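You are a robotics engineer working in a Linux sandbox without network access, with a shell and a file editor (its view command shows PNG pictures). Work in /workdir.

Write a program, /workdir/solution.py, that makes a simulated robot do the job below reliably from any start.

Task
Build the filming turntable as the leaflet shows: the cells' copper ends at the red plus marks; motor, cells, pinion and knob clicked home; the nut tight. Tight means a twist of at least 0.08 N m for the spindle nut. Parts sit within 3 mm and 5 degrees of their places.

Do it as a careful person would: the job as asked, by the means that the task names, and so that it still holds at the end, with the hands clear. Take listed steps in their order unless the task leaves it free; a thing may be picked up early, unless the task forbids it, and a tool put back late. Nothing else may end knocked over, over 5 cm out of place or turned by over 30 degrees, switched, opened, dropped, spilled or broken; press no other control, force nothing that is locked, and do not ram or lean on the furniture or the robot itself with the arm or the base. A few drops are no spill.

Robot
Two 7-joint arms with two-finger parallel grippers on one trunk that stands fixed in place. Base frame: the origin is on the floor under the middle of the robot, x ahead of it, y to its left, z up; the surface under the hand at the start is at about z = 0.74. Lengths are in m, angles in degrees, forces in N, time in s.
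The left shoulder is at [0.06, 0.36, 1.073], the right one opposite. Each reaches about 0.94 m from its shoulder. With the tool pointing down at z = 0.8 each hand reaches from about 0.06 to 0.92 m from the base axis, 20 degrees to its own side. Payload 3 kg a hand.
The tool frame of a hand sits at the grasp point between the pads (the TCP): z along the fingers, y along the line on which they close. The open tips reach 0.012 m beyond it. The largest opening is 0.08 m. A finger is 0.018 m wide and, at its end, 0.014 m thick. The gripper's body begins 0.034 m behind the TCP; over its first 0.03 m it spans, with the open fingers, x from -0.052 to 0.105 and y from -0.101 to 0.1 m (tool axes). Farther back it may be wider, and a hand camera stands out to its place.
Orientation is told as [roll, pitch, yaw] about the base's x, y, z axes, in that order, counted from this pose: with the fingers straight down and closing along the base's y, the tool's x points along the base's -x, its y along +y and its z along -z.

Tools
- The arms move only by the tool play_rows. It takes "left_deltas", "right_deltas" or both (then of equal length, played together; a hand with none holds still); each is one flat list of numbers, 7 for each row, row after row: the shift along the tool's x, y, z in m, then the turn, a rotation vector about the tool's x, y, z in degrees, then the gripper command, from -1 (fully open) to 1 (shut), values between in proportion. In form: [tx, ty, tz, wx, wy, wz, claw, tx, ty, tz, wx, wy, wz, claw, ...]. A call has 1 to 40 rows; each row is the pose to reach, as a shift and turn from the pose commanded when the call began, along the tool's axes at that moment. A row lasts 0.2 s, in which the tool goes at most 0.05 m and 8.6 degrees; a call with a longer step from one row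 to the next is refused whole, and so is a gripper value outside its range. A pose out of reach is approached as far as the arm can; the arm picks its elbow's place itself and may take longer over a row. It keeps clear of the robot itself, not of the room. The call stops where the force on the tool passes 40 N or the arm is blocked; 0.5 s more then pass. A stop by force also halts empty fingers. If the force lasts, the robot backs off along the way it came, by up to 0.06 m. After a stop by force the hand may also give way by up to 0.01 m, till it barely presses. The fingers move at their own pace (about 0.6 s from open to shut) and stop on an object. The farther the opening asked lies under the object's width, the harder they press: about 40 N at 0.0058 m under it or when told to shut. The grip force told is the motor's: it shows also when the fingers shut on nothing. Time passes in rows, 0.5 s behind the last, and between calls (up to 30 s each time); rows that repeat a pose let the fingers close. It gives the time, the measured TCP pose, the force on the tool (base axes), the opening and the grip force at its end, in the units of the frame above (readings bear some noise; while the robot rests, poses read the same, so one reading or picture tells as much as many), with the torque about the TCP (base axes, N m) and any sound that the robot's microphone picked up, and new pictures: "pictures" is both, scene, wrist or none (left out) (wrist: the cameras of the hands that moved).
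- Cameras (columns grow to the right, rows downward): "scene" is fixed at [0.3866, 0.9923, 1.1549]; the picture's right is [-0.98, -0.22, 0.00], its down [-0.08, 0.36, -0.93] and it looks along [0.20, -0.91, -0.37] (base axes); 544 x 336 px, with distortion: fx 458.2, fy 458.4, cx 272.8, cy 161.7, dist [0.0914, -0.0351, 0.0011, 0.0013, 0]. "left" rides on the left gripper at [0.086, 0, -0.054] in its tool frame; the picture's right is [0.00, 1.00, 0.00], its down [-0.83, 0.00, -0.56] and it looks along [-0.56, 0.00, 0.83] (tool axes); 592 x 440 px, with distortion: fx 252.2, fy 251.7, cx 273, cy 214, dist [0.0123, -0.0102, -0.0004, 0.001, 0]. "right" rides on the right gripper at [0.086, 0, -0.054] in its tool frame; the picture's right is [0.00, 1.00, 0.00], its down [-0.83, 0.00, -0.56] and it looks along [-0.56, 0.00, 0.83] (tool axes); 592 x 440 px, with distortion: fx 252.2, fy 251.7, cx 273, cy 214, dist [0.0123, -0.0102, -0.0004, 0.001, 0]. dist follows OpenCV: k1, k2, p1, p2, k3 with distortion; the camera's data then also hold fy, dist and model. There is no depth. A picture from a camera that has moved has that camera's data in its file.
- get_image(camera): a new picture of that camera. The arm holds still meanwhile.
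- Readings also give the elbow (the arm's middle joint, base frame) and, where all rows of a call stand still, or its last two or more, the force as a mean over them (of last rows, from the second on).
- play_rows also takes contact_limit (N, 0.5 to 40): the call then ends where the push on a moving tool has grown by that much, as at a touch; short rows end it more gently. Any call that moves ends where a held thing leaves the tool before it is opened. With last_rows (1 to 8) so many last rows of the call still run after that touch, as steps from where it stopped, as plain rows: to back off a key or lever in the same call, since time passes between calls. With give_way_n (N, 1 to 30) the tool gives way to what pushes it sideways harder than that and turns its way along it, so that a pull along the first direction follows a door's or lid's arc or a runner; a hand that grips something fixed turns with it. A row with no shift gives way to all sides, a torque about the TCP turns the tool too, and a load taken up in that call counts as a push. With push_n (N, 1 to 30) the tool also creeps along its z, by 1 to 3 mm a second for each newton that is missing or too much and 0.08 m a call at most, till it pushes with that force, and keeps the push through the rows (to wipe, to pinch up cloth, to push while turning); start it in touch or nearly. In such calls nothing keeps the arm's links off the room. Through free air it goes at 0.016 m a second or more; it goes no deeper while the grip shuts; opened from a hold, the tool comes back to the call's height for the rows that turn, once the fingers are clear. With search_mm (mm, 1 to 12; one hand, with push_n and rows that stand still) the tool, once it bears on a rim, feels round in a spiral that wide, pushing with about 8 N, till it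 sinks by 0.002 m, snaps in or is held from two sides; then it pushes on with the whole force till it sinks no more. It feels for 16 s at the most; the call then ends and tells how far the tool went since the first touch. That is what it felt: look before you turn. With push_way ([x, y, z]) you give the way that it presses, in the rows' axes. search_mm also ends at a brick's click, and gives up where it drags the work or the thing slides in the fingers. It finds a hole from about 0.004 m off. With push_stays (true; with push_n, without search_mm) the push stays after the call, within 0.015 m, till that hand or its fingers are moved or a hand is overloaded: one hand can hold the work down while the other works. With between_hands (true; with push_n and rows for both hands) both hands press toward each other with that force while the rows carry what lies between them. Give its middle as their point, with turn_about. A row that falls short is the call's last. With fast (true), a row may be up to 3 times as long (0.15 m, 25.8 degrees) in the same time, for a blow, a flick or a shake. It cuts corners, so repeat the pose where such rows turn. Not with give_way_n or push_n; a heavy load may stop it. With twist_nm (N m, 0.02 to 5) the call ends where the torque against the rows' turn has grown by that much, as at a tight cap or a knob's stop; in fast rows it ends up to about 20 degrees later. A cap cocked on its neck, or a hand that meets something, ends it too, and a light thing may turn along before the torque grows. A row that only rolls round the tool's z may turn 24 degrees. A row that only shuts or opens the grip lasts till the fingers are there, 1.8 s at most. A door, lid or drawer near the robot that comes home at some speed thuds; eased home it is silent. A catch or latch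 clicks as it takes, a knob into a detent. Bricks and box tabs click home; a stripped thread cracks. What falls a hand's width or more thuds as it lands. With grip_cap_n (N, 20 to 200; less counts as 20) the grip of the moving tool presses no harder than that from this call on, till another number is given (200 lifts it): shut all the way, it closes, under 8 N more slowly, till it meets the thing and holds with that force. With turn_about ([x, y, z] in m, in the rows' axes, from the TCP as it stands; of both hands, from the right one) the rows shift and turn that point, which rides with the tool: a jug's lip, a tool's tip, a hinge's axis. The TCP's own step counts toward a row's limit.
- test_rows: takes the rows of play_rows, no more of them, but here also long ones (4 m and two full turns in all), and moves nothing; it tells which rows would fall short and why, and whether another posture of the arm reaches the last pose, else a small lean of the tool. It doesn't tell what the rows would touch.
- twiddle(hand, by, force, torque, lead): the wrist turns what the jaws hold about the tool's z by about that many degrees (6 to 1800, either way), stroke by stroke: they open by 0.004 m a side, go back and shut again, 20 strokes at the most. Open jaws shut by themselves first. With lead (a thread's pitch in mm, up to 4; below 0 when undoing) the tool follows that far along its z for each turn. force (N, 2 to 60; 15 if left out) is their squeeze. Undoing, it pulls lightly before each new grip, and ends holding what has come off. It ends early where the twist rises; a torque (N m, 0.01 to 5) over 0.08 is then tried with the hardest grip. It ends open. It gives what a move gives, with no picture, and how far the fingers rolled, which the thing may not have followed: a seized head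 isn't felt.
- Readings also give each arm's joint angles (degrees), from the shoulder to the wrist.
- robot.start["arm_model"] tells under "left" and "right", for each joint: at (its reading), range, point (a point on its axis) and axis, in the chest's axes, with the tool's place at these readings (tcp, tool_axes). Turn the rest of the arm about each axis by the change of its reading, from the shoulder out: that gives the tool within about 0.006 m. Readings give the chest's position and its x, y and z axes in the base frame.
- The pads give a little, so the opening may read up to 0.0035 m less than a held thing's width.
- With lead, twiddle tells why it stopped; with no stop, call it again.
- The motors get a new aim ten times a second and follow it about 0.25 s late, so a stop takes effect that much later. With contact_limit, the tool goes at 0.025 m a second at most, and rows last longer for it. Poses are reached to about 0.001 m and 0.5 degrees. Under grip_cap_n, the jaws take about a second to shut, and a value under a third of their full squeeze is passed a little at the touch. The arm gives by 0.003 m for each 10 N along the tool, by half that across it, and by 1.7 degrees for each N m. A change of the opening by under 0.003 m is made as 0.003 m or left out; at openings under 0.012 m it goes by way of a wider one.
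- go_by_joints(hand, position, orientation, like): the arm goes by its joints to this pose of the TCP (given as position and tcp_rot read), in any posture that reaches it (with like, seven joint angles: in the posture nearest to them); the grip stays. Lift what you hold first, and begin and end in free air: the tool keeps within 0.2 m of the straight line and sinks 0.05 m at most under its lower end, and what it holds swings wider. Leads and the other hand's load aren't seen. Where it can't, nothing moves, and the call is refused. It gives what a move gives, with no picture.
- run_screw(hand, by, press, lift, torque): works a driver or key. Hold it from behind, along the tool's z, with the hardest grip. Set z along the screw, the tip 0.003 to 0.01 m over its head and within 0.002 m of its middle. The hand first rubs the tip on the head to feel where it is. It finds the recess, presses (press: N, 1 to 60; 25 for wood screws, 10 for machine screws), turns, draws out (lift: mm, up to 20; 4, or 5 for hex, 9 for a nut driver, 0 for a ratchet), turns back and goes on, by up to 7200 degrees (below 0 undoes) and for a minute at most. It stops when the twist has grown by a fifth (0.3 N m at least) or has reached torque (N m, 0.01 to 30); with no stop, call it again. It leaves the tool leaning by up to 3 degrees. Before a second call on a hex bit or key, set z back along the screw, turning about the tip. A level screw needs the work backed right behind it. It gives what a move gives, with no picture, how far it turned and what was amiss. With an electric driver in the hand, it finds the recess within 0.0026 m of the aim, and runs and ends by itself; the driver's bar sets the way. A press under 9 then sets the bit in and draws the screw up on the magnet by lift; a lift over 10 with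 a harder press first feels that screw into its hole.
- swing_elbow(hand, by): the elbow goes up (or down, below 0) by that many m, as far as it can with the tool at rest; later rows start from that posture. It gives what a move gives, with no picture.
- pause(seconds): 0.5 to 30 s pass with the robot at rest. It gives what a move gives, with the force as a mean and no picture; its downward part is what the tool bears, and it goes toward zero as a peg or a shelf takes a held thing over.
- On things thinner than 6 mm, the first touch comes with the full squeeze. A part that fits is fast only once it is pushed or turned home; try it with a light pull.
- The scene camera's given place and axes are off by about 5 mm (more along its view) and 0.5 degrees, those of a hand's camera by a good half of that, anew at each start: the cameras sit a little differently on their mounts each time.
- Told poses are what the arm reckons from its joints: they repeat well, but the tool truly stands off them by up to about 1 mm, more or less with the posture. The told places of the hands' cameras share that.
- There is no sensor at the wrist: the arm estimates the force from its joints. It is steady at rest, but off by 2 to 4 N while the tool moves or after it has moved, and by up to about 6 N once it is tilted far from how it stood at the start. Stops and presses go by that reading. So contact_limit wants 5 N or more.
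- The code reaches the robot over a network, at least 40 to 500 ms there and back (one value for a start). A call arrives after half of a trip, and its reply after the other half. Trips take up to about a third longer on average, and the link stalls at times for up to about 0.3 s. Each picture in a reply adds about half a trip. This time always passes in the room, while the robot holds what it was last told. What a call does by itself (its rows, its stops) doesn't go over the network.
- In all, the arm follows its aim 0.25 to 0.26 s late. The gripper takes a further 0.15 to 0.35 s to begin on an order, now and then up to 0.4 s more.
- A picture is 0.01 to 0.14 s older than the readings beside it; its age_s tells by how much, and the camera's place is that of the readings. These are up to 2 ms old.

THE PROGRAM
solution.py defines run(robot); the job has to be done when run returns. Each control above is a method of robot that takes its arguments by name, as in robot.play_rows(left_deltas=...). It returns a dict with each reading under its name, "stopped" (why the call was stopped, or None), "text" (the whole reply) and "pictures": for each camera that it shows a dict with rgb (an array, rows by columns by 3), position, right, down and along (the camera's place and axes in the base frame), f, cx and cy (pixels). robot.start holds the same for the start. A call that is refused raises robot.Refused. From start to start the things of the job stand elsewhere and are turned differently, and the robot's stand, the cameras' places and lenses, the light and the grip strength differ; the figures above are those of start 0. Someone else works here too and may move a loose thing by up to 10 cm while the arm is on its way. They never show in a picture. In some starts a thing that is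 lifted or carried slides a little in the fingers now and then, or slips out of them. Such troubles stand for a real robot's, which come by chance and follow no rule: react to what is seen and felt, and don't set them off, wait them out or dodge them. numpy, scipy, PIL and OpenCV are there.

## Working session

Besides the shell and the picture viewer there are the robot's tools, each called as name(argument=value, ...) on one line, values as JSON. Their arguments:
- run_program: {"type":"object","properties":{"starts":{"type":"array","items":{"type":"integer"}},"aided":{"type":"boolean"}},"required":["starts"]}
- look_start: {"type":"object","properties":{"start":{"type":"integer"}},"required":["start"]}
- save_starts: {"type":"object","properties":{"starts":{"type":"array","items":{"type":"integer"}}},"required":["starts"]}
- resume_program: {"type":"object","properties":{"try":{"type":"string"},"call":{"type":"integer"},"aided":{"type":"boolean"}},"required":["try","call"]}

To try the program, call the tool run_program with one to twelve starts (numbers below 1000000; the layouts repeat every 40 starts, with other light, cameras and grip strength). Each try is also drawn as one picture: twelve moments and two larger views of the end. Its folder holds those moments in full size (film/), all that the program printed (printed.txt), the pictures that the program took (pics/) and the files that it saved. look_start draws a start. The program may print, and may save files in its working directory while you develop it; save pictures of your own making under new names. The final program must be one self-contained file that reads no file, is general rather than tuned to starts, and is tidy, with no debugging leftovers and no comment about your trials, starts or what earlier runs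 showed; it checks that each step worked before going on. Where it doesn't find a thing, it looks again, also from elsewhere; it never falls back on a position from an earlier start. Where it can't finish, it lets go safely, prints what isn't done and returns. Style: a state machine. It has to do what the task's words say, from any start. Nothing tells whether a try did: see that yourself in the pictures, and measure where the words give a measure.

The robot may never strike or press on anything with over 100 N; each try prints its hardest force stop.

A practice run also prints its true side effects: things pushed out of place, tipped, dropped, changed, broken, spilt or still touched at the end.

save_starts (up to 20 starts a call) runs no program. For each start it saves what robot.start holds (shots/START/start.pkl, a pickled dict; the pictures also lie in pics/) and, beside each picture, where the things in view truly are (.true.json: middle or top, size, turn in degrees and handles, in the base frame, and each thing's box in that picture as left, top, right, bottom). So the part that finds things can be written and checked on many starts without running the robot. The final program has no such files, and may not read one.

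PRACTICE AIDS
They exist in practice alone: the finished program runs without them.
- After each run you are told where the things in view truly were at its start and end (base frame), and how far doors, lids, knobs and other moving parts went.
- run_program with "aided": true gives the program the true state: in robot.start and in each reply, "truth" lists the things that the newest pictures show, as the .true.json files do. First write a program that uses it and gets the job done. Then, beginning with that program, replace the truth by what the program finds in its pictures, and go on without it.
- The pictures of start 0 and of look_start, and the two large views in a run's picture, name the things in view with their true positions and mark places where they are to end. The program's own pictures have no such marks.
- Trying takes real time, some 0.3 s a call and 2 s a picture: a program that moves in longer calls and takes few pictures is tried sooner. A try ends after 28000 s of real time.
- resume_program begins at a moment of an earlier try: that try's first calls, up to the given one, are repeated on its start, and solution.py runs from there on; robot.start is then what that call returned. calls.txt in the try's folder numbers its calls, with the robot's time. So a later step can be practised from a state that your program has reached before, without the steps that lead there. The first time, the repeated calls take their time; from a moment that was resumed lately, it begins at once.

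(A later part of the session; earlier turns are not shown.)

```bash
cd /workdir && cat src/10_geometry.py src/20_kit.py
```

```text
"""Builds the filming turntable from the kit, in the order of its leaflet.

The hand cameras find the housing, the board and the parts by fitting solid models to the
pictures. A state machine then takes each part through: look, pick, carry, seat, check.
Lengths are in millimetres and angles in degrees; frames are 4 x 4 matrices.
"""
import copy
import itertools
from dataclasses import dataclass
from enum import Enum, auto
from functools import cached_property, lru_cache

import cv2
import numpy as np
from scipy.spatial.transform import Rotation

X, Y, Z = np.eye(3)
TABLE_Z = 740.0
BOARD_Z = TABLE_Z + 8.0


# ---------------------------------------------------------------------------------------------
# Frames
# ---------------------------------------------------------------------------------------------

def unit(v):
    return v / np.maximum(np.linalg.norm(v, axis=-1, keepdims=True), 1e-12)


def turn(vector):
    """Rotation matrix of a rotation vector in degrees."""
    return cv2.Rodrigues(np.radians(np.asarray(vector, float)))[0]


def turn_vector(rotation):
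    return Rotation.from_matrix(rotation).as_rotvec(degrees=True)


def angle_between(a, b):
    return np.degrees(np.arccos(np.clip(unit(a) @ unit(b), -1, 1)))


def swing(a, b):
    """The shortest rotation that takes direction a to direction b."""
    axis = np.cross(a, b)
    if np.linalg.norm(axis) < 1e-9:
        axis = np.cross(a, X if abs(unit(a)[0]) < 0.9 else Y)
    return turn(unit(axis) * angle_between(a, b))


def frame(place=(0, 0, 0), rotation=None):
    result = np.eye(4)
    result[:3, 3] = place
    if rotation is not None:
        result[:3, :3] = rotation
    return result


def level_frame(x, y, z, yaw=0.0):
    return frame((x, y, z), turn(Z * yaw))


def axis_frame(place, axis):
    """A frame for a round thing: its z is the given axis, and its y is level."""
    return frame(place, turn(Z * heading(axis)) @ turn(Y * angle_between(axis, Z)))


def inverse(pose):
    return frame(-pose[:3, :3].T @ pose[:3, 3], pose[:3, :3].T)


def carry(pose, points):
    return np.asarray(points, float) @ pose[:3, :3].T + pose[:3, 3]


def shifted(pose, shift):
    return frame(pose[:3, 3] + shift, pose[:3, :3])


def nudged(pose, change):
    """The pose shifted along its own axes by change[:3] and turned about them by change[3:]."""
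    return pose @ frame(change[:3], turn(change[3:6]))


def lattice(step, *halves):
    """Points a step apart that fill a box of these half widths."""
    lines = [step * np.arange(-round(half / step), round(half / step) + 1) for half in halves]
    return np.array(list(itertools.product(*lines)), float)


def heading(vector):
    return np.degrees(np.arctan2(vector[..., 1], vector[..., 0]))


def wrap(angle, middle=0.0):
    return (angle - middle + 180) % 360 - 180 + middle


def ramp(value, low, high):
    """0 at low, 1 at high, and linear in between."""
    return np.clip((value - low) / (high - low), 0, 1)


# ---------------------------------------------------------------------------------------------
# Solids, and what a camera sees of them
# ---------------------------------------------------------------------------------------------

SKIN = 0.15
CORNERS = np.array(list(itertools.product((-1, 1), repeat=3)))


def midpoints(half, spacing):
    count = max(1, int(round(2 * half / spacing)))
    return (np.arange(count) + 0.5) * 2 * half / count - half, 2 * half / count


def slab(origin, rays, half):
    rays = np.where(np.abs(rays) < 1e-9, 1e-9, rays)
    a, b = (-half - origin) / rays, (half - origin) / rays
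    return np.minimum(a, b), np.maximum(a, b)


class Round:
    """A cylinder or tube along z, with the paint of its side and of its ends."""

    def __init__(self, radius, low, high, side='grey', ends=None, bore=0.0, at=(0, 0), bevel=0.0,
                 toothed=False):
        self.pose = frame((*at, (low + high) / 2))
        self.radius, self.bore, self.bevel, self.sharpness = radius, bore, bevel, 0.3 if toothed else 1.0
        self.half = np.array([radius, radius, (high - low) / 2])
        self.paint, self.ends = side, ends or side

    @staticmethod
    def ring(radius, spacing):
        count = max(10, int(2 * np.pi * radius / spacing))
        angle = 2 * np.pi * (np.arange(count) + 0.5) / count
        return np.column_stack([np.cos(angle), np.sin(angle), 0 * angle]), 2 * np.pi * radius / count

    def creases(self, spacing):
        """Points on the sharp edges, and the piece of edge that each stands for."""
        for radius, weight in ((0 if self.bevel else self.radius, self.sharpness), (self.bore, 1.0)):
            out, step = self.ring(radius, spacing)
            for sign in (-1, 1) if radius else ():
                yield out * radius + Z * sign * self.half, np.cross(Z, out) * step * weight

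    def outline(self, eye, spacing):
        """The same for the lines along which the side and the rounded rims turn away from the eye."""
        for end in (-Z, Z) if self.bevel else ():
            out, step = self.ring(self.radius, spacing)
            core = out * (self.radius - self.bevel) + end * (self.half[2] - self.bevel)
            outward, endward = np.sum((eye - core) * out, axis=1)[:, None], ((eye - core) @ end)[:, None]
            normal = unit(np.abs(endward) * out * (outward * endward < 0) + np.abs(outward) * end)
            yield core + (self.bevel - SKIN / 2) * normal, np.cross(Z, out) * step
        far = np.hypot(eye[0], eye[1])
        if far > self.radius and self.half[2] > 0.5:
            heights, step = midpoints(self.half[2] - self.bevel, spacing)
            for sign in (-1, 1):
                angle = np.arctan2(eye[1], eye[0]) + sign * np.arccos(self.radius / far)
                foot = self.radius * np.array([np.cos(angle), np.sin(angle), 0])
                yield foot + heights[:, None] * Z, np.tile(Z * step, (len(heights), 1))

    def faces(self, spacing):
        """Points on the surface, the area vector of each, and their paint."""
        heights, rise = midpoints(self.half[2], spacing)
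        for radius, sign, paint in ((self.radius, 1, self.paint), (self.bore, -1, 'black')):
            out, step = self.ring(radius, spacing)
            for z in heights if radius else ():
                yield out * radius + Z * z, sign * out * step * rise, paint
        radii, width = midpoints((self.radius - self.bore) / 2, spacing)
        for radius in radii + (self.radius + self.bore) / 2:
            out, step = self.ring(radius, spacing)
            for sign in (-1, 1):
                yield out * radius + Z * sign * self.half, 0 * out + Z * sign * step * width, self.ends

    def hit(self, origin, rays):
        """How far each ray goes till it meets the solid."""
        a = np.maximum(rays[:, 0] ** 2 + rays[:, 1] ** 2, 1e-12)
        b, c = rays[:, :2] @ origin[:2], origin[:2] @ origin[:2]

        def crossing(radius):
            root = b * b - a * (c - radius * radius)
            width = np.sqrt(np.maximum(root, 0))
            return np.where(root > 0, (-b - width) / a, np.inf), (-b + width) / a

        skin = SKIN + 0.45 * self.bevel
        near, far = slab(origin[2], rays[:, 2], max(self.half[2] - skin, 0.01))
        enter, leave = crossing(self.radius - skin)
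        near, far = np.maximum(near, enter), np.minimum(far, leave)
        if self.bore:
            enter, leave = crossing(self.bore + SKIN)
            near = np.where((near > enter) & (near < leave), leave, near)
        return np.where((near < far) & (near > 0), near, np.inf)


class Block:
    """A box, given by its extent along x, y and z in a frame."""

    def __init__(self, xs, ys, zs, paint='grey', within=None):
        extent = np.array([xs, ys, zs], float)
        self.pose = (np.eye(4) if within is None else within) @ frame(extent.mean(axis=1))
        self.half, self.paint = np.abs(extent[:, 1] - extent[:, 0]) / 2, paint

    def creases(self, spacing):
        for k, axis in enumerate((X, Y, Z)):
            places, step = midpoints(self.half[k], spacing)
            for corner in CORNERS[CORNERS[:, k] > 0] * self.half * (1 - axis):
                yield corner + places[:, None] * axis, np.tile(axis * step, (len(places), 1))

    def outline(self, eye, spacing):
        return ()

    def faces(self, spacing):
        for k, axis in enumerate((X, Y, Z)):
            us, du = midpoints(self.half[k - 1], spacing)
            vs, dv = midpoints(self.half[k - 2], spacing)
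            grid = np.zeros((len(us) * len(vs), 3))
            grid[:, k - 1], grid[:, k - 2] = np.repeat(us, len(vs)), np.tile(vs, len(us))
            for sign in (-1, 1):
                yield grid + sign * self.half * axis, 0 * grid + sign * axis * du * dv, self.paint

    def hit(self, origin, rays):
        near, far = slab(origin, rays, np.maximum(self.half - SKIN, 0.01))
        near, far = np.maximum.reduce(near.T.copy()), np.minimum.reduce(far.T.copy())
        return np.where((near < far) & (near > 0), near, np.inf)


class Shape:
    """A rigid thing made of cylinders and boxes; spacing and patch set how finely it is sampled."""

    def __init__(self, solids, spacing=1.5, patch=2.5):
        self.solids, self.spacing, self.patch = solids, spacing, patch
        self.inward = [inverse(solid.pose) for solid in solids]

    def at(self, pose):
        """Its solids, moved to a pose."""
        solids = [copy.copy(solid) for solid in self.solids]
        for solid in solids:
            solid.pose = pose @ solid.pose
        return solids

    @staticmethod
    def gather(items):
        moved = [(carry(s.pose, p), v @ s.pose[:3, :3].T) for s, (p, v) in items]
        return tuple(np.concatenate([m[k] for m in moved] + [np.empty((0, 3))]) for k in (0, 1))

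    @cached_property
    def creases(self):
        return self.gather((s, c) for s in self.solids for c in s.creases(self.spacing))

    @cached_property
    def faces(self):
        faces = [(s, f) for s in self.solids for f in s.faces(self.patch) if f[2] != 'mirror']
        paints = np.concatenate([[list(PAINTS).index(f[2])] * len(f[0]) for _, f in faces])
        return *self.gather((s, f[:2]) for s, f in faces), paints

    @cached_property
    def cloud(self):
        return np.vstack([self.creases[0], self.faces[0]])

    @cached_property
    def radius(self):
        return np.linalg.norm(self.cloud, axis=1).max()

    @cached_property
    def flat(self):
        return np.ptp(self.cloud[:, 2]) < self.radius / 2

    def depth(self, eye, rays):
        """How far each ray from the eye goes till it meets the shape."""
        first = np.full(len(rays), np.inf)
        for solid, inward in zip(self.solids, self.inward):
            middle = solid.pose[:3, 3] - eye
            near = np.flatnonzero((rays @ middle) ** 2 > middle @ middle - solid.half @ solid.half)
            if len(near):
                met = solid.hit(carry(inward, eye), rays[near] @ inward[:3, :3].T)
                first[near] = np.minimum(first[near], met)
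        return first

    def hides(self, eye, points):
        """Which of the points the shape covers, as seen from the eye."""
        reach = np.linalg.norm(points - eye, axis=1)
        return self.depth(eye, (points - eye) / reach[:, None]) < reach - 0.1

    def edges(self, eye):
        """The edges that the eye sees: points, and the piece of edge at each."""
        outline = self.gather((solid, line) for solid, inward in zip(self.solids, self.inward)
                              for line in solid.outline(carry(inward, eye), self.spacing))
        points, pieces = (np.vstack(pair) for pair in zip(self.creases, outline))
        seen = ~self.hides(eye, points)
        return points[seen], pieces[seen]

    def surface(self, eye):
        """The surface that the eye sees: points, the area that each shows, and their paint."""
        spots, areas, paints = self.faces
        shown = np.sum(areas * unit(eye - spots), axis=1)
        seen = np.flatnonzero(shown > 0)
        seen = seen[~self.hides(eye, spots[seen])]
        return spots[seen], shown[seen], paints[seen]


# ---------------------------------------------------------------------------------------------
# The kit and the hand
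# ---------------------------------------------------------------------------------------------

def cradle(x, y, floor):
    """Two U-shaped saddles for a cell that lies along y."""
    for dy in (-18, 18):
        ys = (y + dy - 3, y + dy + 3)
        yield Block((x - 7.6, x + 7.6), ys, (floor, floor + 4))
        for sign in (-1, 1):
            yield Block((x + sign * 7.6, x + sign * 10.6), ys, (floor, floor + 11))


def fork(within, floor, top):
    """Two slotted plates for a roller whose axle lies along y."""
    for sign in (-1, 1):
        ys = (sign * 5.9, sign * 8.9)
        yield Block((-2.5, 2.5), ys, (floor, top - 7), within=within)
        for side in (-1, 1):
            yield Block((side * 2.5, side * 6.6), ys, (floor, top), within=within)


FORKS = [level_frame(0, 0, 0, yaw) @ frame((0, 70, 0)) for yaw in (-120, 120, 0)]
PLUS_MARKS = [(45, -19), (-45, -19)]
POST = (19.3, -39.5)

HOUSING = Shape(
    [Round(90, 2, 34, bore=86), Round(86, 2, 6),
     Round(8, 6, 24), Round(4, 24, 65),
     Round(16.8, 6, 12, bore=14.4, at=(0, -52)),
     Round(5, 6, 24, at=POST), Round(2, 24, 37, at=POST),
     Block((-126, -88), (-21, 21), (0, 21.6)), Round(3, 22, 30, at=(-108, 0))]
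    + [s for x in (45, -45) for s in cradle(x, 18, 6)]
    + [Block((x - 5, x + 5), ys, (6, 23)) for x in (45, -45) for ys in ((-10.5, -7), (43, 46.5))]
    + [s for place in FORKS for s in fork(place, 6, 35)]
    + [Block((x - a, x + a), (y - b, y + b), (6, 6.3), 'red')
       for x, y in PLUS_MARKS for a, b in ((4, 0.8), (0.8, 4))],
    spacing=2.5, patch=6)

RIM = Shape(HOUSING.solids[:2], spacing=4, patch=15)

SLAB = Shape([Block((-165, 165), (-400, 400), (TABLE_Z - BOARD_Z, 0), 'board')])
HOLDERS = Shape(
    [s for x in (-60, -110) for s in cradle(x, 165, 0)]
    + [s for x in (-5, 45, 95) for s in fork(frame((x, 165, 0)), 0, 19)]
    + [Block((-35, 65), (y - 3, y + 3), (0, 7)) for y in (245, 345)]
    + [Round(12, 0, 7, at=(-25, -225)), Round(3.5, 7, 11, at=(-25, -225)),
       Round(6, 0, 7, at=(-100, -215)), Round(1.5, 7, 11, at=(-100, -215)),
       Round(5, 0, 7, at=(-35, -150)), Round(1.5, 7, 11, at=(-35, -150))],
    spacing=2, patch=4)
LEAFLET = Shape([Block((-3, 3), (-235, 235), (0, 330), within=frame((165, 0, -8), turn(Y * 36)))])
BENCH_HALF = 620        # a wall may stand at either end of the bench
WALLS = Shape([Block((-400, 400), (sign * BENCH_HALF, sign * 900), (0, 500)) for sign in (-1, 1)])

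MOTOR = Shape([Round(13.7, -13, -5, 'steel'), Round(13.7, -5, 1.5, 'navy'), Round(13.7, 1.5, 3.8, 'steel'),
               Round(4.5, 3.8, 5, 'brass'), Round(2, 5, 13, 'steel')])
CELL = Shape([Round(7.1, -24, 11, 'green'), Round(7.1, 11, 24, 'copper', 'green')])
PINION = Shape([Round(9, -4.5, 4.5, 'brass', bore=2.05, toothed=True)], patch=2)
SMALL_GEAR = Shape([Round(14.3, -6, 0, 'red', bore=2.2, toothed=True), Round(6.3, 0, 6, 'red', bore=2.2)])
LARGE_GEAR = Shape([Round(30.2, -7, -1, 'blue', bore=4.15, toothed=True), Round(12, -1, 7, 'blue', bore=4.15)],
                   spacing=2, patch=4)
ROLLER = Shape([Round(8, -5, 5, 'orange', bevel=1.2), Round(2, -11, -5, 'steel'), Round(2, 5, 11, 'steel')],
               spacing=1.2, patch=2)
KNOB = Shape([Round(11, -8, 2.5, 'black'), Round(11, 2.5, 7.8, 'black', bevel=1), Round(8, 7.5, 8.3, 'mirror')])
PLATTER = Shape([Round(92, -8, -4, 'black', bore=4.15), Round(85.6, -4, -3.9, 'mirror', bore=83.8),
                 Round(17, -4, 8, 'black', 'steel', bore=4.15)], spacing=4, patch=10)
NUT = Shape([Round(13, -6.5, 6.5, 'steel', bore=4.05)])
PLINTH = Shape([Round(28, -15, 16)], spacing=2.5, patch=5)


@dataclass(frozen=True, eq=False)
class Kind:
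    """A kind of part. Heights along its axis count from its middle, rises from its seat."""
    name: str
    shape: Shape
    paint: str                  # the paint that it is spotted by
    seats: list                 # its places, in the housing's frame
    width: float                # across where it is gripped
    entry: float                # the rise at which it can first touch
    mouth: float                # below this rise it has found its way in
    levels: tuple = (0,)        # heights at which it may be gripped, the best first
    makeshift: tuple = ()       # further heights, and skews of the hand, for shifting it out of a tight spot
    floor: float = -99          # the fingertips stay above this height
    slant: float = 35           # how far the hand may lean while seating it
    clicks: bool = False
    lies: bool = False          # its axis is level, at rest and in its seat
    reversible: bool = False    # its two ends are alike
    blinds: bool = False        # it fills the camera's view when held
    lead: float = 0             # the pitch of its thread
    leeway: float = 2.5         # how far off its seat it may seem to be
    sure: float = 0.17          # the quality of a close sighting that can be trusted


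LEAFLET_ORDER = [
    Kind('motor', MOTOR, 'steel', [frame((0, -52, 19))], width=27.4, entry=7, mouth=5,
         floor=-4.5, clicks=True, sure=0.28),
    Kind('cell', CELL, 'green', [axis_frame((x, 18, 17), -Y) for x, _ in PLUS_MARKS], width=14.2,
         entry=13, mouth=7, levels=(0, -3, 3, -6, 6), makeshift=((11, 0), (15, 0), (19, 0), (0, 90)),
         clicks=True, lies=True),
    Kind('pinion', PINION, 'brass', [frame((0, -52, 28.5))], width=17.4, entry=8, mouth=4,
         floor=-4.5, clicks=True, reversible=True),
    Kind('small gear', SMALL_GEAR, 'red', [frame((*POST, 30))], width=12.6, entry=14, mouth=9,
         levels=(3.2,), floor=0.8),
    Kind('large gear', LARGE_GEAR, 'blue', [frame((0, 0, 31))], width=23.4, entry=42, mouth=36,
         levels=(3.5,), floor=0),
    Kind('roller', ROLLER, 'orange', [place @ axis_frame((0, 0, 30), Y) for place in FORKS], width=15.8,
         entry=13, mouth=4, makeshift=((0, 15), (0, 30), (0, 45), (0, 60), (0, 75), (0, 90)),
         lies=True, reversible=True),
    Kind('knob', KNOB, 'black', [frame((-108, 0, 30))], width=22, entry=9, mouth=5, levels=(2,),
         clicks=True, sure=0.22),
    Kind('platter', PLATTER, 'black', [frame((0, 0, 46.7))], width=34, entry=27.5, mouth=22.5,
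         levels=(3,), floor=-2.5, blinds=True),
    Kind('nut', NUT, 'steel', [frame((0, 0, 60.8))], width=26, entry=12, mouth=9, levels=(1,),
         floor=-4.5, slant=3, reversible=True, lead=1.25, sure=0.39),
    Kind('plinth', PLINTH, 'grey', [frame((0, 0, 58))], width=56, entry=26, mouth=15, levels=(9,),
         reversible=True, leeway=1.6, sure=0.53),
]
LOOK_ALIKES = [kind for kind in LEAFLET_ORDER if kind.shape in (MOTOR, KNOB, NUT)]

FINGER_TIP, PAD_GIVE = 12.0, 1.0
HAND_BODY = Shape([Block((-20, 20), (-101, 101), (-60, -34)), Block((-30, 30), (-103, 103), (-110, -60)),
                   Block((-53, -30), (-18, 18), (-85, -45)), Block((73, 111), (-16, 16), (-84, -46)),
                   Round(55, -250, -110)], spacing=5, patch=5)
FINGER = Shape([Block((-9, 9), (0, 14.5), (-7, FINGER_TIP)), Block((-9.5, 9.5), (8, 20), (-15, -7)),
                Block((-10.5, 10.5), (10, 26.5), (-34, -15))], spacing=3, patch=3.5)


def fingers(opening):
    return [solid for yaw in (0, 180) for solid in FINGER.at(level_frame(0, 0, 0, yaw) @ frame(Y * opening / 2))]


@lru_cache(maxsize=None)
def hand_cloud(narrow, wide):
    """Points, in the tool's frame, on all that the hand sweeps between two openings."""
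    def underside(shape):
        return np.vstack([shape.creases[0], shape.faces[0][shape.faces[1][:, 2] > 0]])

    tips = underside(Shape(fingers(wide), FINGER.spacing, FINGER.patch))
    pads = underside(Shape(fingers(narrow + 6), FINGER.spacing, FINGER.patch))
    swept = np.vstack([tips, pads[np.abs(pads[:, 1]) < wide / 2 + 10]])
    return np.vstack([underside(HAND_BODY) + Z * 2, swept[np.abs(swept[:, 1]) > narrow / 2 + 2.9]])
```

```bash
cd /workdir && cat src/30_vision.py src/35_find.py
```

```text
# ---------------------------------------------------------------------------------------------
# Pictures
# ---------------------------------------------------------------------------------------------

# Middle and spread of each paint in (log red/green, log blue/green, log brightness).
PAINTS = {
    'board': ((-0.28, 0.20, -0.55), (0.08, 0.06, 0.6)),
    'table': ((0.19, -0.23, -0.4), (0.06, 0.06, 0.6)),
    'grey': ((0.01, 0.02, -0.4), (0.08, 0.08, 0.6)),
    'steel': ((0.01, 0.03, -0.8), (0.1, 0.1, 0.8)),
    'black': ((0.0, 0.07, -1.6), (0.12, 0.11, 0.4)),
    'navy': ((-0.29, 0.43, -1.6), (0.2, 0.22, 0.45)),
    'red': ((1.0, 0.0, -1.2), (0.3, 0.12, 0.55)),
    'blue': ((-0.48, 0.7, -1.05), (0.2, 0.2, 0.55)),
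    'green': ((-0.72, -0.48, -1.35), (0.23, 0.19, 0.55)),
    'brass': ((0.25, -0.85, -1.0), (0.15, 0.3, 0.6)),
    'copper': ((0.46, -0.63, -1.1), (0.15, 0.22, 0.55)),
    'orange': ((0.7, -0.6, -1.1), (0.22, 0.25, 0.55)),
}
GROUNDS, NEUTRALS = ('board', 'table'), ('grey', 'steel', 'black')
MISTAKEN_FOR = {'red': ('orange', 'brass'), 'orange': ('red', 'brass'), 'brass': ('red', 'orange'),
                'navy': ('steel', 'black')}
EDGE_WAYS = 8
EDGE_VARIANCE = 3.0


def sample(image, pixels):
    pixels = pixels.astype(np.float32)
    return cv2.remap(image, pixels[..., 0], pixels[..., 1], cv2.INTER_LINEAR)


class Lens:
    """What is learnt about a hand camera: how it sits off its told place, and its white."""

    def __init__(self):
        self.error = np.zeros(6)
        self.white = np.full(3, 200.0)
        self.known = False


class View:
    """A picture from a hand camera, freed of distortion."""

    def __init__(self, picture, lens, tool, opening):
        self.lens, self.tool, self.opening = lens, tool, opening
        axes = np.column_stack([picture[name] for name in ('right', 'down', 'along')])
        self.told = frame(1000 * np.array(picture['position']), Rotation.from_matrix(axes).as_matrix())
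        self.focal = np.array([picture['f'], picture.get('fy', picture['f'])])
        self.centre = np.array([picture['cx'], picture['cy']], float)
        self.size = picture['rgb'].shape[1::-1]
        matrix = np.diag([*self.focal, 1])
        matrix[:2, 2] = self.centre
        maps = cv2.initUndistortRectifyMap(matrix, np.array(picture.get('dist', [0.0] * 5), float),
                                           None, matrix, self.size, cv2.CV_32FC1)
        self.image = cv2.remap(picture['rgb'].astype(np.float32), *maps, cv2.INTER_CUBIC,
                               borderMode=cv2.BORDER_REPLICATE).clip(0, 255)
        self.renew()

    def renew(self):
        """Takes over what is now known about the lens."""
        self.pose = nudged(self.told, self.lens.error)
        self.eye = self.pose[:3, 3]
        for name in ('clear', 'layers'):
            self.__dict__.pop(name, None)

    def flatten(self, points):
        """Pixels of points that are given in the camera's frame."""
        return points[..., :2] / np.maximum(points[..., 2:], 1) * self.focal + self.centre

    def pixels(self, points):
        return self.flatten(carry(inverse(self.pose), points))

    def index(self, pixels):
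        return (np.clip(pixels[..., 1] + 0.5, 0, self.size[1] - 1).astype(int),
                np.clip(pixels[..., 0] + 0.5, 0, self.size[0] - 1).astype(int))

    def beside(self, shape, pose):
        """1 at the pixels that the shape leaves free."""
        rows, columns = np.mgrid[1:self.size[1]:3, 1:self.size[0]:3]
        flat = (np.column_stack([columns.ravel(), rows.ravel()]) - self.centre) / self.focal
        camera = inverse(pose) @ self.pose
        rays = unit(np.column_stack([flat, np.ones(len(flat))])) @ camera[:3, :3].T
        free = np.isinf(shape.depth(camera[:3, 3], rays))
        free = cv2.resize(free.reshape(rows.shape).astype(np.uint8), self.size)
        return cv2.erode(free, np.ones((5, 5)), borderValue=0)

    @cached_property
    def clear(self):
        """1 at the pixels that the hand leaves free."""
        return self.beside(Shape(HAND_BODY.solids + fingers(self.opening)), self.tool).astype(np.float32)

    def without(self, shape, pose):
        """The same view, but blind where the shape is."""
        view = copy.copy(self)
        view.renew()
        view.clear = self.clear * self.beside(shape, pose)
        return view

    def colours(self):
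        logs = np.log(cv2.GaussianBlur(self.image, (0, 0), 0.7) / self.lens.white + 0.05)
        return np.dstack([logs[..., 0] - logs[..., 1], logs[..., 2] - logs[..., 1], logs.mean(axis=2)])

    def likeness(self):
        """For each paint and pixel: from -1 where it is surely something else to 1 where it is that."""
        colour = self.colours().transpose(2, 0, 1).astype(np.float32)
        chance = np.array([(1 + sum(((c - m) / s) ** 2 for c, m, s in zip(colour, *paint)) / 4) ** -3
                           for paint in PAINTS.values()])
        named = dict(zip(PAINTS, chance))
        rival = np.array([0.02 + sum(named[other] for other in GROUNDS if other != name)
                          + 0.25 * sum(named[other] for other in MISTAKEN_FOR.get(name, ()))
                          for name in PAINTS])
        likeness = (chance - rival) / (chance + rival)
        glare = 1.3 * ramp(self.image.max(axis=2), 225, 250) - 1
        likeness[len(GROUNDS):] = np.maximum(likeness[len(GROUNDS):], glare)
        return likeness

    @cached_property
    def layers(self):
        """How well, in percent, each pixel suits an edge of each direction and each paint."""
        logs = np.log(cv2.GaussianBlur(self.image, (0, 0), 0.8) + 25)
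        dx, dy = (cv2.Sobel(logs, cv2.CV_32F, k, 1 - k, scale=1 / 8) for k in (1, 0))
        xx, xy, yy = ((a * b).mean(axis=2) for a, b in ((dx, dx), (dx, dy), (dy, dy)))
        strongest = cv2.dilate(xx + yy, np.ones((5, 5))) + 0.02 ** 2
        edges = [cv2.GaussianBlur(((yy - xx) * np.cos(a) - 2 * xy * np.sin(a)) / strongest, (0, 0), 0.7)
                 for a in np.arange(EDGE_WAYS, dtype=np.float32) * 2 * np.pi / EDGE_WAYS]
        edges = np.clip(edges, 0, 0.8) * 1.6 - 0.3
        return (np.concatenate([edges, self.likeness()]) * (100 * self.clear)).astype(np.int8)

    def paint(self, name):
        return self.layers[EDGE_WAYS + list(PAINTS).index(name)] / np.float32(100)

    def agreement(self, shape, pose, shifts, cover=None):
        """The evidence for the shape at the pose moved by each shift, and the most it could be."""
        eye = carry(inverse(pose), self.eye)
        local = inverse(self.pose) @ pose
        points, pieces = shape.edges(eye)
        spots, areas, paints = shape.surface(eye)
        along = self.flatten(carry(local, points + pieces)) - self.flatten(carry(local, points))
        way = np.rint(np.arctan2(along[:, 1], along[:, 0]) / np.pi * EDGE_WAYS).astype(int) % EDGE_WAYS
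        lengths = np.linalg.norm(np.cross(pieces, unit(points - eye)), axis=1)
        points = np.vstack([points, spots])
        weights = np.r_[lengths, max(2.5 / shape.radius, 0.06) * areas]
        whole = weights.sum()
        if cover is not None:
            weights *= ~cover.hides(self.eye, carry(pose, points))
        points = carry(local, points)
        x, y, z = np.float32(points.T)[:, None] + np.float32(self.pose[:3, :3].T @ shifts.T)[:, :, None]
        columns, rows = ((along / z.clip(1) * float(focal) + float(centre + 0.5)).clip(0, size - 1).astype(np.int32)
                         for along, focal, centre, size in zip((x, y), self.focal, self.centre, self.size))
        cells = (np.int32(np.r_[way, EDGE_WAYS + paints]) * self.size[1] + rows) * self.size[0] + columns
        most = 0.4 * whole + 0.6 * weights @ self.clear[self.index(self.flatten(points))]
        return self.layers.take(cells) @ np.float32(weights / 100), most

    def find_edges(self, shape, pose, reach, cover=None):
        """Where the picture has the shape's edges: model points, pixels, normals and weights."""
        points, pieces = shape.edges(carry(inverse(pose), self.eye))
        pixels = self.pixels(carry(pose, points))
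        along = self.pixels(carry(pose, points + 0.1 * pieces)) - pixels
        weights = np.minimum(10 * np.linalg.norm(along, axis=1), 4) * self.clear[self.index(pixels)]
        if cover is not None:
            weights *= ~cover.hides(self.eye, carry(pose, points))
        along = unit(along)
        normals = along[:, ::-1] * (-1, 1)
        steps = np.arange(-2 * np.ceil(reach) - 3, 2 * np.ceil(reach) + 4) / 2
        line = pixels[:, None] + steps[:, None] * normals[:, None]
        profile = sum(sample(self.image, line + k * along[:, None]) for k in (-1.2, 0, 1.2)) / 3
        slope = np.linalg.norm(profile[:, 4:] + profile[:, 3:-1] - profile[:, 1:-3] - profile[:, :-4], axis=2)
        before, here, after, steps = slope[:, :-2], slope[:, 1:-1], slope[:, 2:], steps[3:-3]
        merit = (here > before) * (here >= after) * np.sqrt(here) * np.exp(-(steps / reach) ** 2)
        best = np.arange(len(points)), merit.argmax(axis=1)
        bend = np.maximum(2 * here[best] - before[best] - after[best], 1e-6)
        offsets = steps[best[1]] + np.clip((after[best] - before[best]) / bend / 4, -0.25, 0.25)
        weights *= (merit[best] > 0) * ramp(here[best], 10, 50)
        return points, pixels + offsets[:, None] * normals, normals, weights


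def fit(shape, views, place, doubt, reaches=(3, 2, 1.5, 1.5), cover=None):
    """The parameters for which the shape's edges lie best on those of the pictures.

    place(parameters, view) is the shape's pose, and doubt tells how far from 0 each may well be.
    """
    doubt = np.array(doubt, float)
    parameters = np.zeros(len(doubt))
    for reach in reaches:
        found = [view.find_edges(shape, place(parameters, view), reach, cover) for view in views]
        weights = np.concatenate([edge[3] for edge in found])

        def misses(trial):
            return np.concatenate([
                np.sum((view.pixels(carry(place(trial, view), points)) - pixels) * normals, axis=1)
                for view, (points, pixels, normals, _) in zip(views, found)])

        miss = misses(parameters)
        slopes = np.column_stack([(misses(parameters + 0.01 * way) - miss) / 0.01
                                  for way in np.eye(len(doubt))])
        step = np.zeros(len(doubt))
        for _ in range(5):
            trust = weights / (1 + ((miss + slopes @ step) / (0.35 * reach)) ** 2) ** 2 / EDGE_VARIANCE
            step = -np.linalg.solve(slopes.T @ (trust[:, None] * slopes) + np.diag(doubt ** -2),
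                                    slopes.T @ (trust * miss) + parameters / doubt ** 2)
        parameters = parameters + step
    return parameters


# ---------------------------------------------------------------------------------------------
# Finding things in pictures
# ---------------------------------------------------------------------------------------------

CELL_SIZE = 2.0
PLAN = np.stack(np.meshgrid(np.arange(240, 1020, CELL_SIZE), np.arange(-700, 720, CELL_SIZE),
                            indexing='ij'), axis=-1)


def balance_white(views):
    """Sets the white of the views' lens so that board and table have their known colours."""
    for _ in range(3):
        colours = np.vstack([view.colours()[view.clear > 0][::7] for view in views])
        known = np.array([PAINTS[name][0] for name in ('board', 'table')])
        casts = [np.median(colours[np.linalg.norm(colours[:, :2] - paint[:2], axis=1) < 0.2] - paint, axis=0)
                 for paint in known]
        red, blue, light = np.nan_to_num(np.mean(casts, axis=0))
        views[0].lens.white = views[0].lens.white * np.exp(np.array([red, 0, blue]) + light)
    for view in views:
        view.renew()


def from_above(views, layer, z):
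    """The mean of a layer of the views on a level plane."""
    points = np.dstack([PLAN, np.full(PLAN.shape[:2], z)])
    total, weight = 0.0, 1e-9
    for view in views:
        pixels = view.pixels(points)
        share = sample(view.clear, pixels) * unit(view.eye - points)[..., 2] ** 4
        total, weight = total + share * sample(np.float32(layer(view)), pixels), weight + share
    return np.float32(total / weight)


def disc_mean(plan, radius):
    offsets = np.arange(-int(radius / CELL_SIZE), int(radius / CELL_SIZE) + 1) * CELL_SIZE
    disc = (np.hypot(*np.meshgrid(offsets, offsets)) <= radius).astype(np.float32)
    return cv2.filter2D(plan, -1, disc / disc.sum())


def peaks(plan, count, apart, least):
    """The places of the highest peaks of a plan."""
    plan = plan.copy()
    for _ in range(count):
        cell = np.unravel_index(plan.argmax(), plan.shape)
        if plan[cell] < least:
            return
        yield PLAN[cell]
        plan[np.linalg.norm(PLAN - PLAN[cell], axis=2) < apart] = -np.inf


@dataclass
class Sighting:
    """How well a shape at a pose agrees with pictures: in all, and as a share of the most possible."""
    evidence: float
    quality: float
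    pose: np.ndarray

    @property
    def merit(self):
        return self.evidence * max(self.quality, 0.01)


def match(shape, views, poses, shifts, cover=None):
    """For each pose, the best of its shifts; the best of these first."""
    found = []
    for pose in poses:
        evidence, most = map(sum, zip(*(view.agreement(shape, pose, shifts, cover) for view in views)))
        best = evidence.argmax()
        found.append(Sighting(evidence[best], evidence[best] / max(most, 1), shifted(pose, shifts[best])))
    return sorted(found, key=lambda sighting: -sighting.evidence)


def best_views(views, point, count, radius=20.0):
    """Those of the views that show the surroundings of a point, the nearest and steepest first."""
    around = point + lattice(radius / 1.4, radius / 1.4, radius / 1.4, 0)
    worth = [view.clear[view.index(view.pixels(around))].mean() ** 3
             * unit(view.eye - point)[2] / np.linalg.norm(view.eye - point) for view in views]
    return [views[k] for k in np.argsort(worth)[::-1][:count] if worth[k] > 0.15 * max(worth)]


def spot_housing(views):
    """The housing's pose to within a few millimetres, or None."""
    white = from_above(views, lambda view: np.minimum(view.paint('grey'), view.colours()[..., 2] + 1),
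                       BOARD_Z + 25)
    found = []
    for x, y in peaks(2 * disc_mean(white, 88) - 1.8 * disc_mean(white, 120), 3, 100, 0.2):
        near = best_views(views, np.array([x, y, BOARD_Z]), 1, 80)
        middle = match(RIM, near, [frame((x, y, BOARD_Z))], lattice(2, 24, 24, 8))[0].pose
        found += match(HOUSING, near, [middle @ level_frame(0, 0, 0, yaw) for yaw in range(0, 360, 3)],
                       lattice(1.5, 1.5, 1.5, 0))[:1]
    best = max(found, key=lambda sighting: sighting.evidence, default=None)
    return best.pose if best and best.quality > 0.15 else None


def calibrate(views, housing):
    """Finds how the views' camera sits on its mount; gives the housing's pose as it then shows."""
    lens = views[0].lens
    equations, offsets = [np.diag([0, 0, 1, 0.1, 0.1, 0.1])], [np.zeros(6)]
    housing = shifted(housing, Z * (BOARD_Z - housing[2, 3]))
    for view in views:
        seen = match(RIM, [view], [housing], lattice(2, 18, 18, 12))[0].pose
        equations.append(np.hstack([np.eye(3), -view.pose[:3, :3]]))
        offsets.append(seen[:3, 3] - housing[:3, 3])
    rough = np.linalg.lstsq(np.vstack(equations), np.concatenate(offsets), rcond=None)[0]
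    housing, lens.error = shifted(housing, rough[:3] * (1, 1, 0)), lens.error + np.r_[rough[3:], 0, 0, 0]
    for view in views:
        view.renew()
    housing = match(HOUSING, views, [housing @ level_frame(0, 0, 0, yaw) for yaw in range(-4, 5)],
                    lattice(1, 0, 0, 0))[0].pose

    def placed(values):
        return housing @ level_frame(*values[6:10])

    def apparent(values, view):
        wobble = values[10 + 3 * views.index(view):][:3]
        camera = shifted(nudged(view.told, lens.error + values[:6]), wobble)
        return view.pose @ inverse(camera) @ placed(values)

    values = fit(HOUSING, views, apparent, [5, 5, 5, 0.5, 0.5, 0.5, 9, 9, 0.5, 3] + [0.3] * 3 * len(views),
                 reaches=(4, 3, 2, 2, 1.5, 1.5))
    lens.error = lens.error + values[:6]
    for view in views:
        view.renew()
    return placed(values)


def spot_board(views, housing):
    """The board's pose. Its cradles and forks tell which end is which."""
    blue = from_above(views, lambda view: view.paint('board'), BOARD_Z)
    solid = cv2.morphologyEx((blue > 0).astype(np.uint8), cv2.MORPH_OPEN, np.ones((7, 7)))
    near = np.linalg.norm(PLAN - housing[:2, 3], axis=2) < 650
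    (x, y), (length, width), yaw = cv2.minAreaRect(PLAN[(solid > 0) & near].astype(np.float32))
    yaw += 90 * (length > width)
    rough = match(HOLDERS, views, [level_frame(x, y, BOARD_Z, yaw + extra) for extra in (-1, 0, 1, 179, 180, 181)],
                  lattice(2, 16, 16, 0))[0].pose
    values = fit(HOLDERS, views, lambda v, view: rough @ level_frame(v[0], v[1], 0, v[2]), [5, 5, 2])
    return rough @ level_frame(values[0], values[1], 0, values[2])


def directions(apart, most=180):
    """Directions about so many degrees apart, up to an angle from z."""
    for tilt in np.arange(0, most + 0.01, apart):
        count = max(1, round(360 * np.sin(np.radians(tilt)) / apart))
        for yaw in np.arange(count) * 360 / count:
            yield turn(Z * yaw) @ turn(Y * tilt) @ Z


def rate(shape, views, pose, cover=None):
    return match(shape, views, [pose], np.zeros((1, 3)), cover)[0]


def polish(shape, views, pose, doubt=(3, 3, 3, 10, 10), cover=None):
    """The pose of a round thing, fitted to its edges."""
    return nudged(pose, np.r_[fit(shape, views, lambda v, _: nudged(pose, np.r_[v, 0]), doubt, cover=cover), 0])


def surroundings(centre):
    """The shifts from a roughly known place at which a part is looked for."""
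    return lattice(2, 14, 14, 10) + Z * max(TABLE_Z + 13 - centre[2], 0)


def spot_part(kind, views, centre):
    """The best sighting of a part near a roughly known place, taking it to rest level."""
    axes = [turn(Z * yaw) @ X for yaw in range(0, 180 if kind.reversible else 360, 15)] if kind.lies else [Z]
    pose = match(kind.shape, views, [axis_frame(centre, axis) for axis in axes], surroundings(centre))[0].pose
    return match(kind.shape, views, [pose], lattice(0.7, 2, 2, 2))[0]


def find_pose(kind, views, centre, cover):
    """The best sighting of a part near a roughly known place, however it lies."""
    shape = kind.shape
    apart = min(22.5, 300 / shape.radius)
    most = 4 * apart if shape.flat else 90 if kind.reversible else 180

    def scan(apart, shifts):
        return match(shape, views, [axis_frame(centre, axis) for axis in directions(apart, most)], shifts, cover)

    starts = spot_part(kind, views, centre), scan(min(2 * most / 3, 45), surroundings(centre))[0]
    centre = max(starts, key=lambda sighting: sighting.evidence).pose[:3, 3]
    rough = scan(apart, lattice(2, 6, 6, 6))
    found = []
    for pose in (sighting.pose for sighting in rough[:5]):
        for lean, step in ((apart / 2, 1), (apart / 4, 0.5)):
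            leans = [pose @ frame(0, swing(Z, axis)) for axis in directions(lean, lean)]
            pose = match(shape, views, leans, lattice(step, 2 * step, 2 * step, 2 * step), cover)[0].pose
        found.append(rate(shape, views, polish(shape, views, pose, cover=cover), cover))
    best = max(found, key=lambda sighting: sighting.evidence)
    centre, axis = best.pose[:3, 3], best.pose[:3, 2]
    if kind.reversible and axis[2] < 0:
        axis = -axis

    # Parts mostly rest level, so a slant has to show clearly.
    level = axis_frame(centre, axis * (1, 1, 0) if kind.lies else Z)
    level = match(shape, views, [level], lattice(0.5, 1.5, 1.5, 1.5), cover)[0].pose
    level = polish(shape, views, level, (3, 3, 3, 10 if kind.lies else 0.01, 0.01), cover)
    flat = rate(shape, views, level, cover)
    if flat.evidence > 0.88 * best.evidence and angle_between(level[:3, 2], axis) < 16:
        best, axis = flat, level[:3, 2] if kind.lies else Z
    return Sighting(best.evidence, best.quality, axis_frame(best.pose[:3, 3], axis))


def follow(shape, views, pose, cover, reach, height, tilt):
    """The sighting of a thing that is within the reach of the pose; height and tilt are as doubtful as given."""
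    shifts = lattice(reach / 5, reach, reach, height)
    scores = sum(view.agreement(shape, pose, shifts, cover)[0] for view in views)
    rough = shifted(pose, shifts[np.argmax(scores * (1 - 0.03 * np.linalg.norm(shifts, axis=1)))])

    def place(values, _=None):
        return frame(rough[:3, 3] + values[:3], turn(values[3:]) @ rough[:3, :3])

    return rate(shape, views, place(fit(shape, views, place, (1.5, 1.5, height, tilt, tilt, 3), cover=cover)), cover)


def slid(held, x, z, pitch):
    """A part's pose in the tool's frame, changed in the ways that the pads allow."""
    return frame(held[:3, 3] + (x, 0, z), turn(Y * pitch) @ held[:3, :3])


def squared(seen, meant):
    """The pose in the tool's frame that a part takes as the pads shut on it."""
    x, _, z = seen[:3, 3] - meant[:3, 3]
    return slid(meant, x, z, turn_vector(swing(meant[:3, 2], seen[:3, 2]))[1])


def follow_held(shape, views, held):
    """The pose of a part in the tool's frame: as it was, unless the views show that it has slid."""
    def quality(pose):
        return np.mean([rate(shape, [view], view.tool @ pose).quality for view in views])

    shifts, found = lattice(0.5, 0, 0, 9), []
    shows_pitch = shape.radius > 14
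    for pitch in range(-20, 21, 4) if shows_pitch else (0,):
        scores = sum(view.agreement(shape, view.tool @ slid(held, 0, 0, pitch), shifts @ view.tool[:3, :3].T)[0]
                     for view in views)
        scores = scores * (1 - 0.02 * np.linalg.norm(shifts, axis=1) - 0.01 * abs(pitch))
        found.append((scores.max(), *shifts[scores.argmax(), ::2], pitch))
    rough, doubt = np.array(max(found)[1:]), (0.05, 1, 2 if shows_pitch else 0.05)
    _, z, pitch = rough + fit(shape, views, lambda v, view: view.tool @ slid(held, *rough + v), doubt)
    moved = slid(held, 0, z, pitch * (abs(pitch) > 3 + 60 / shape.radius))
    return moved if quality(moved) > max(quality(held) + 0.09, 0.12) else held
```

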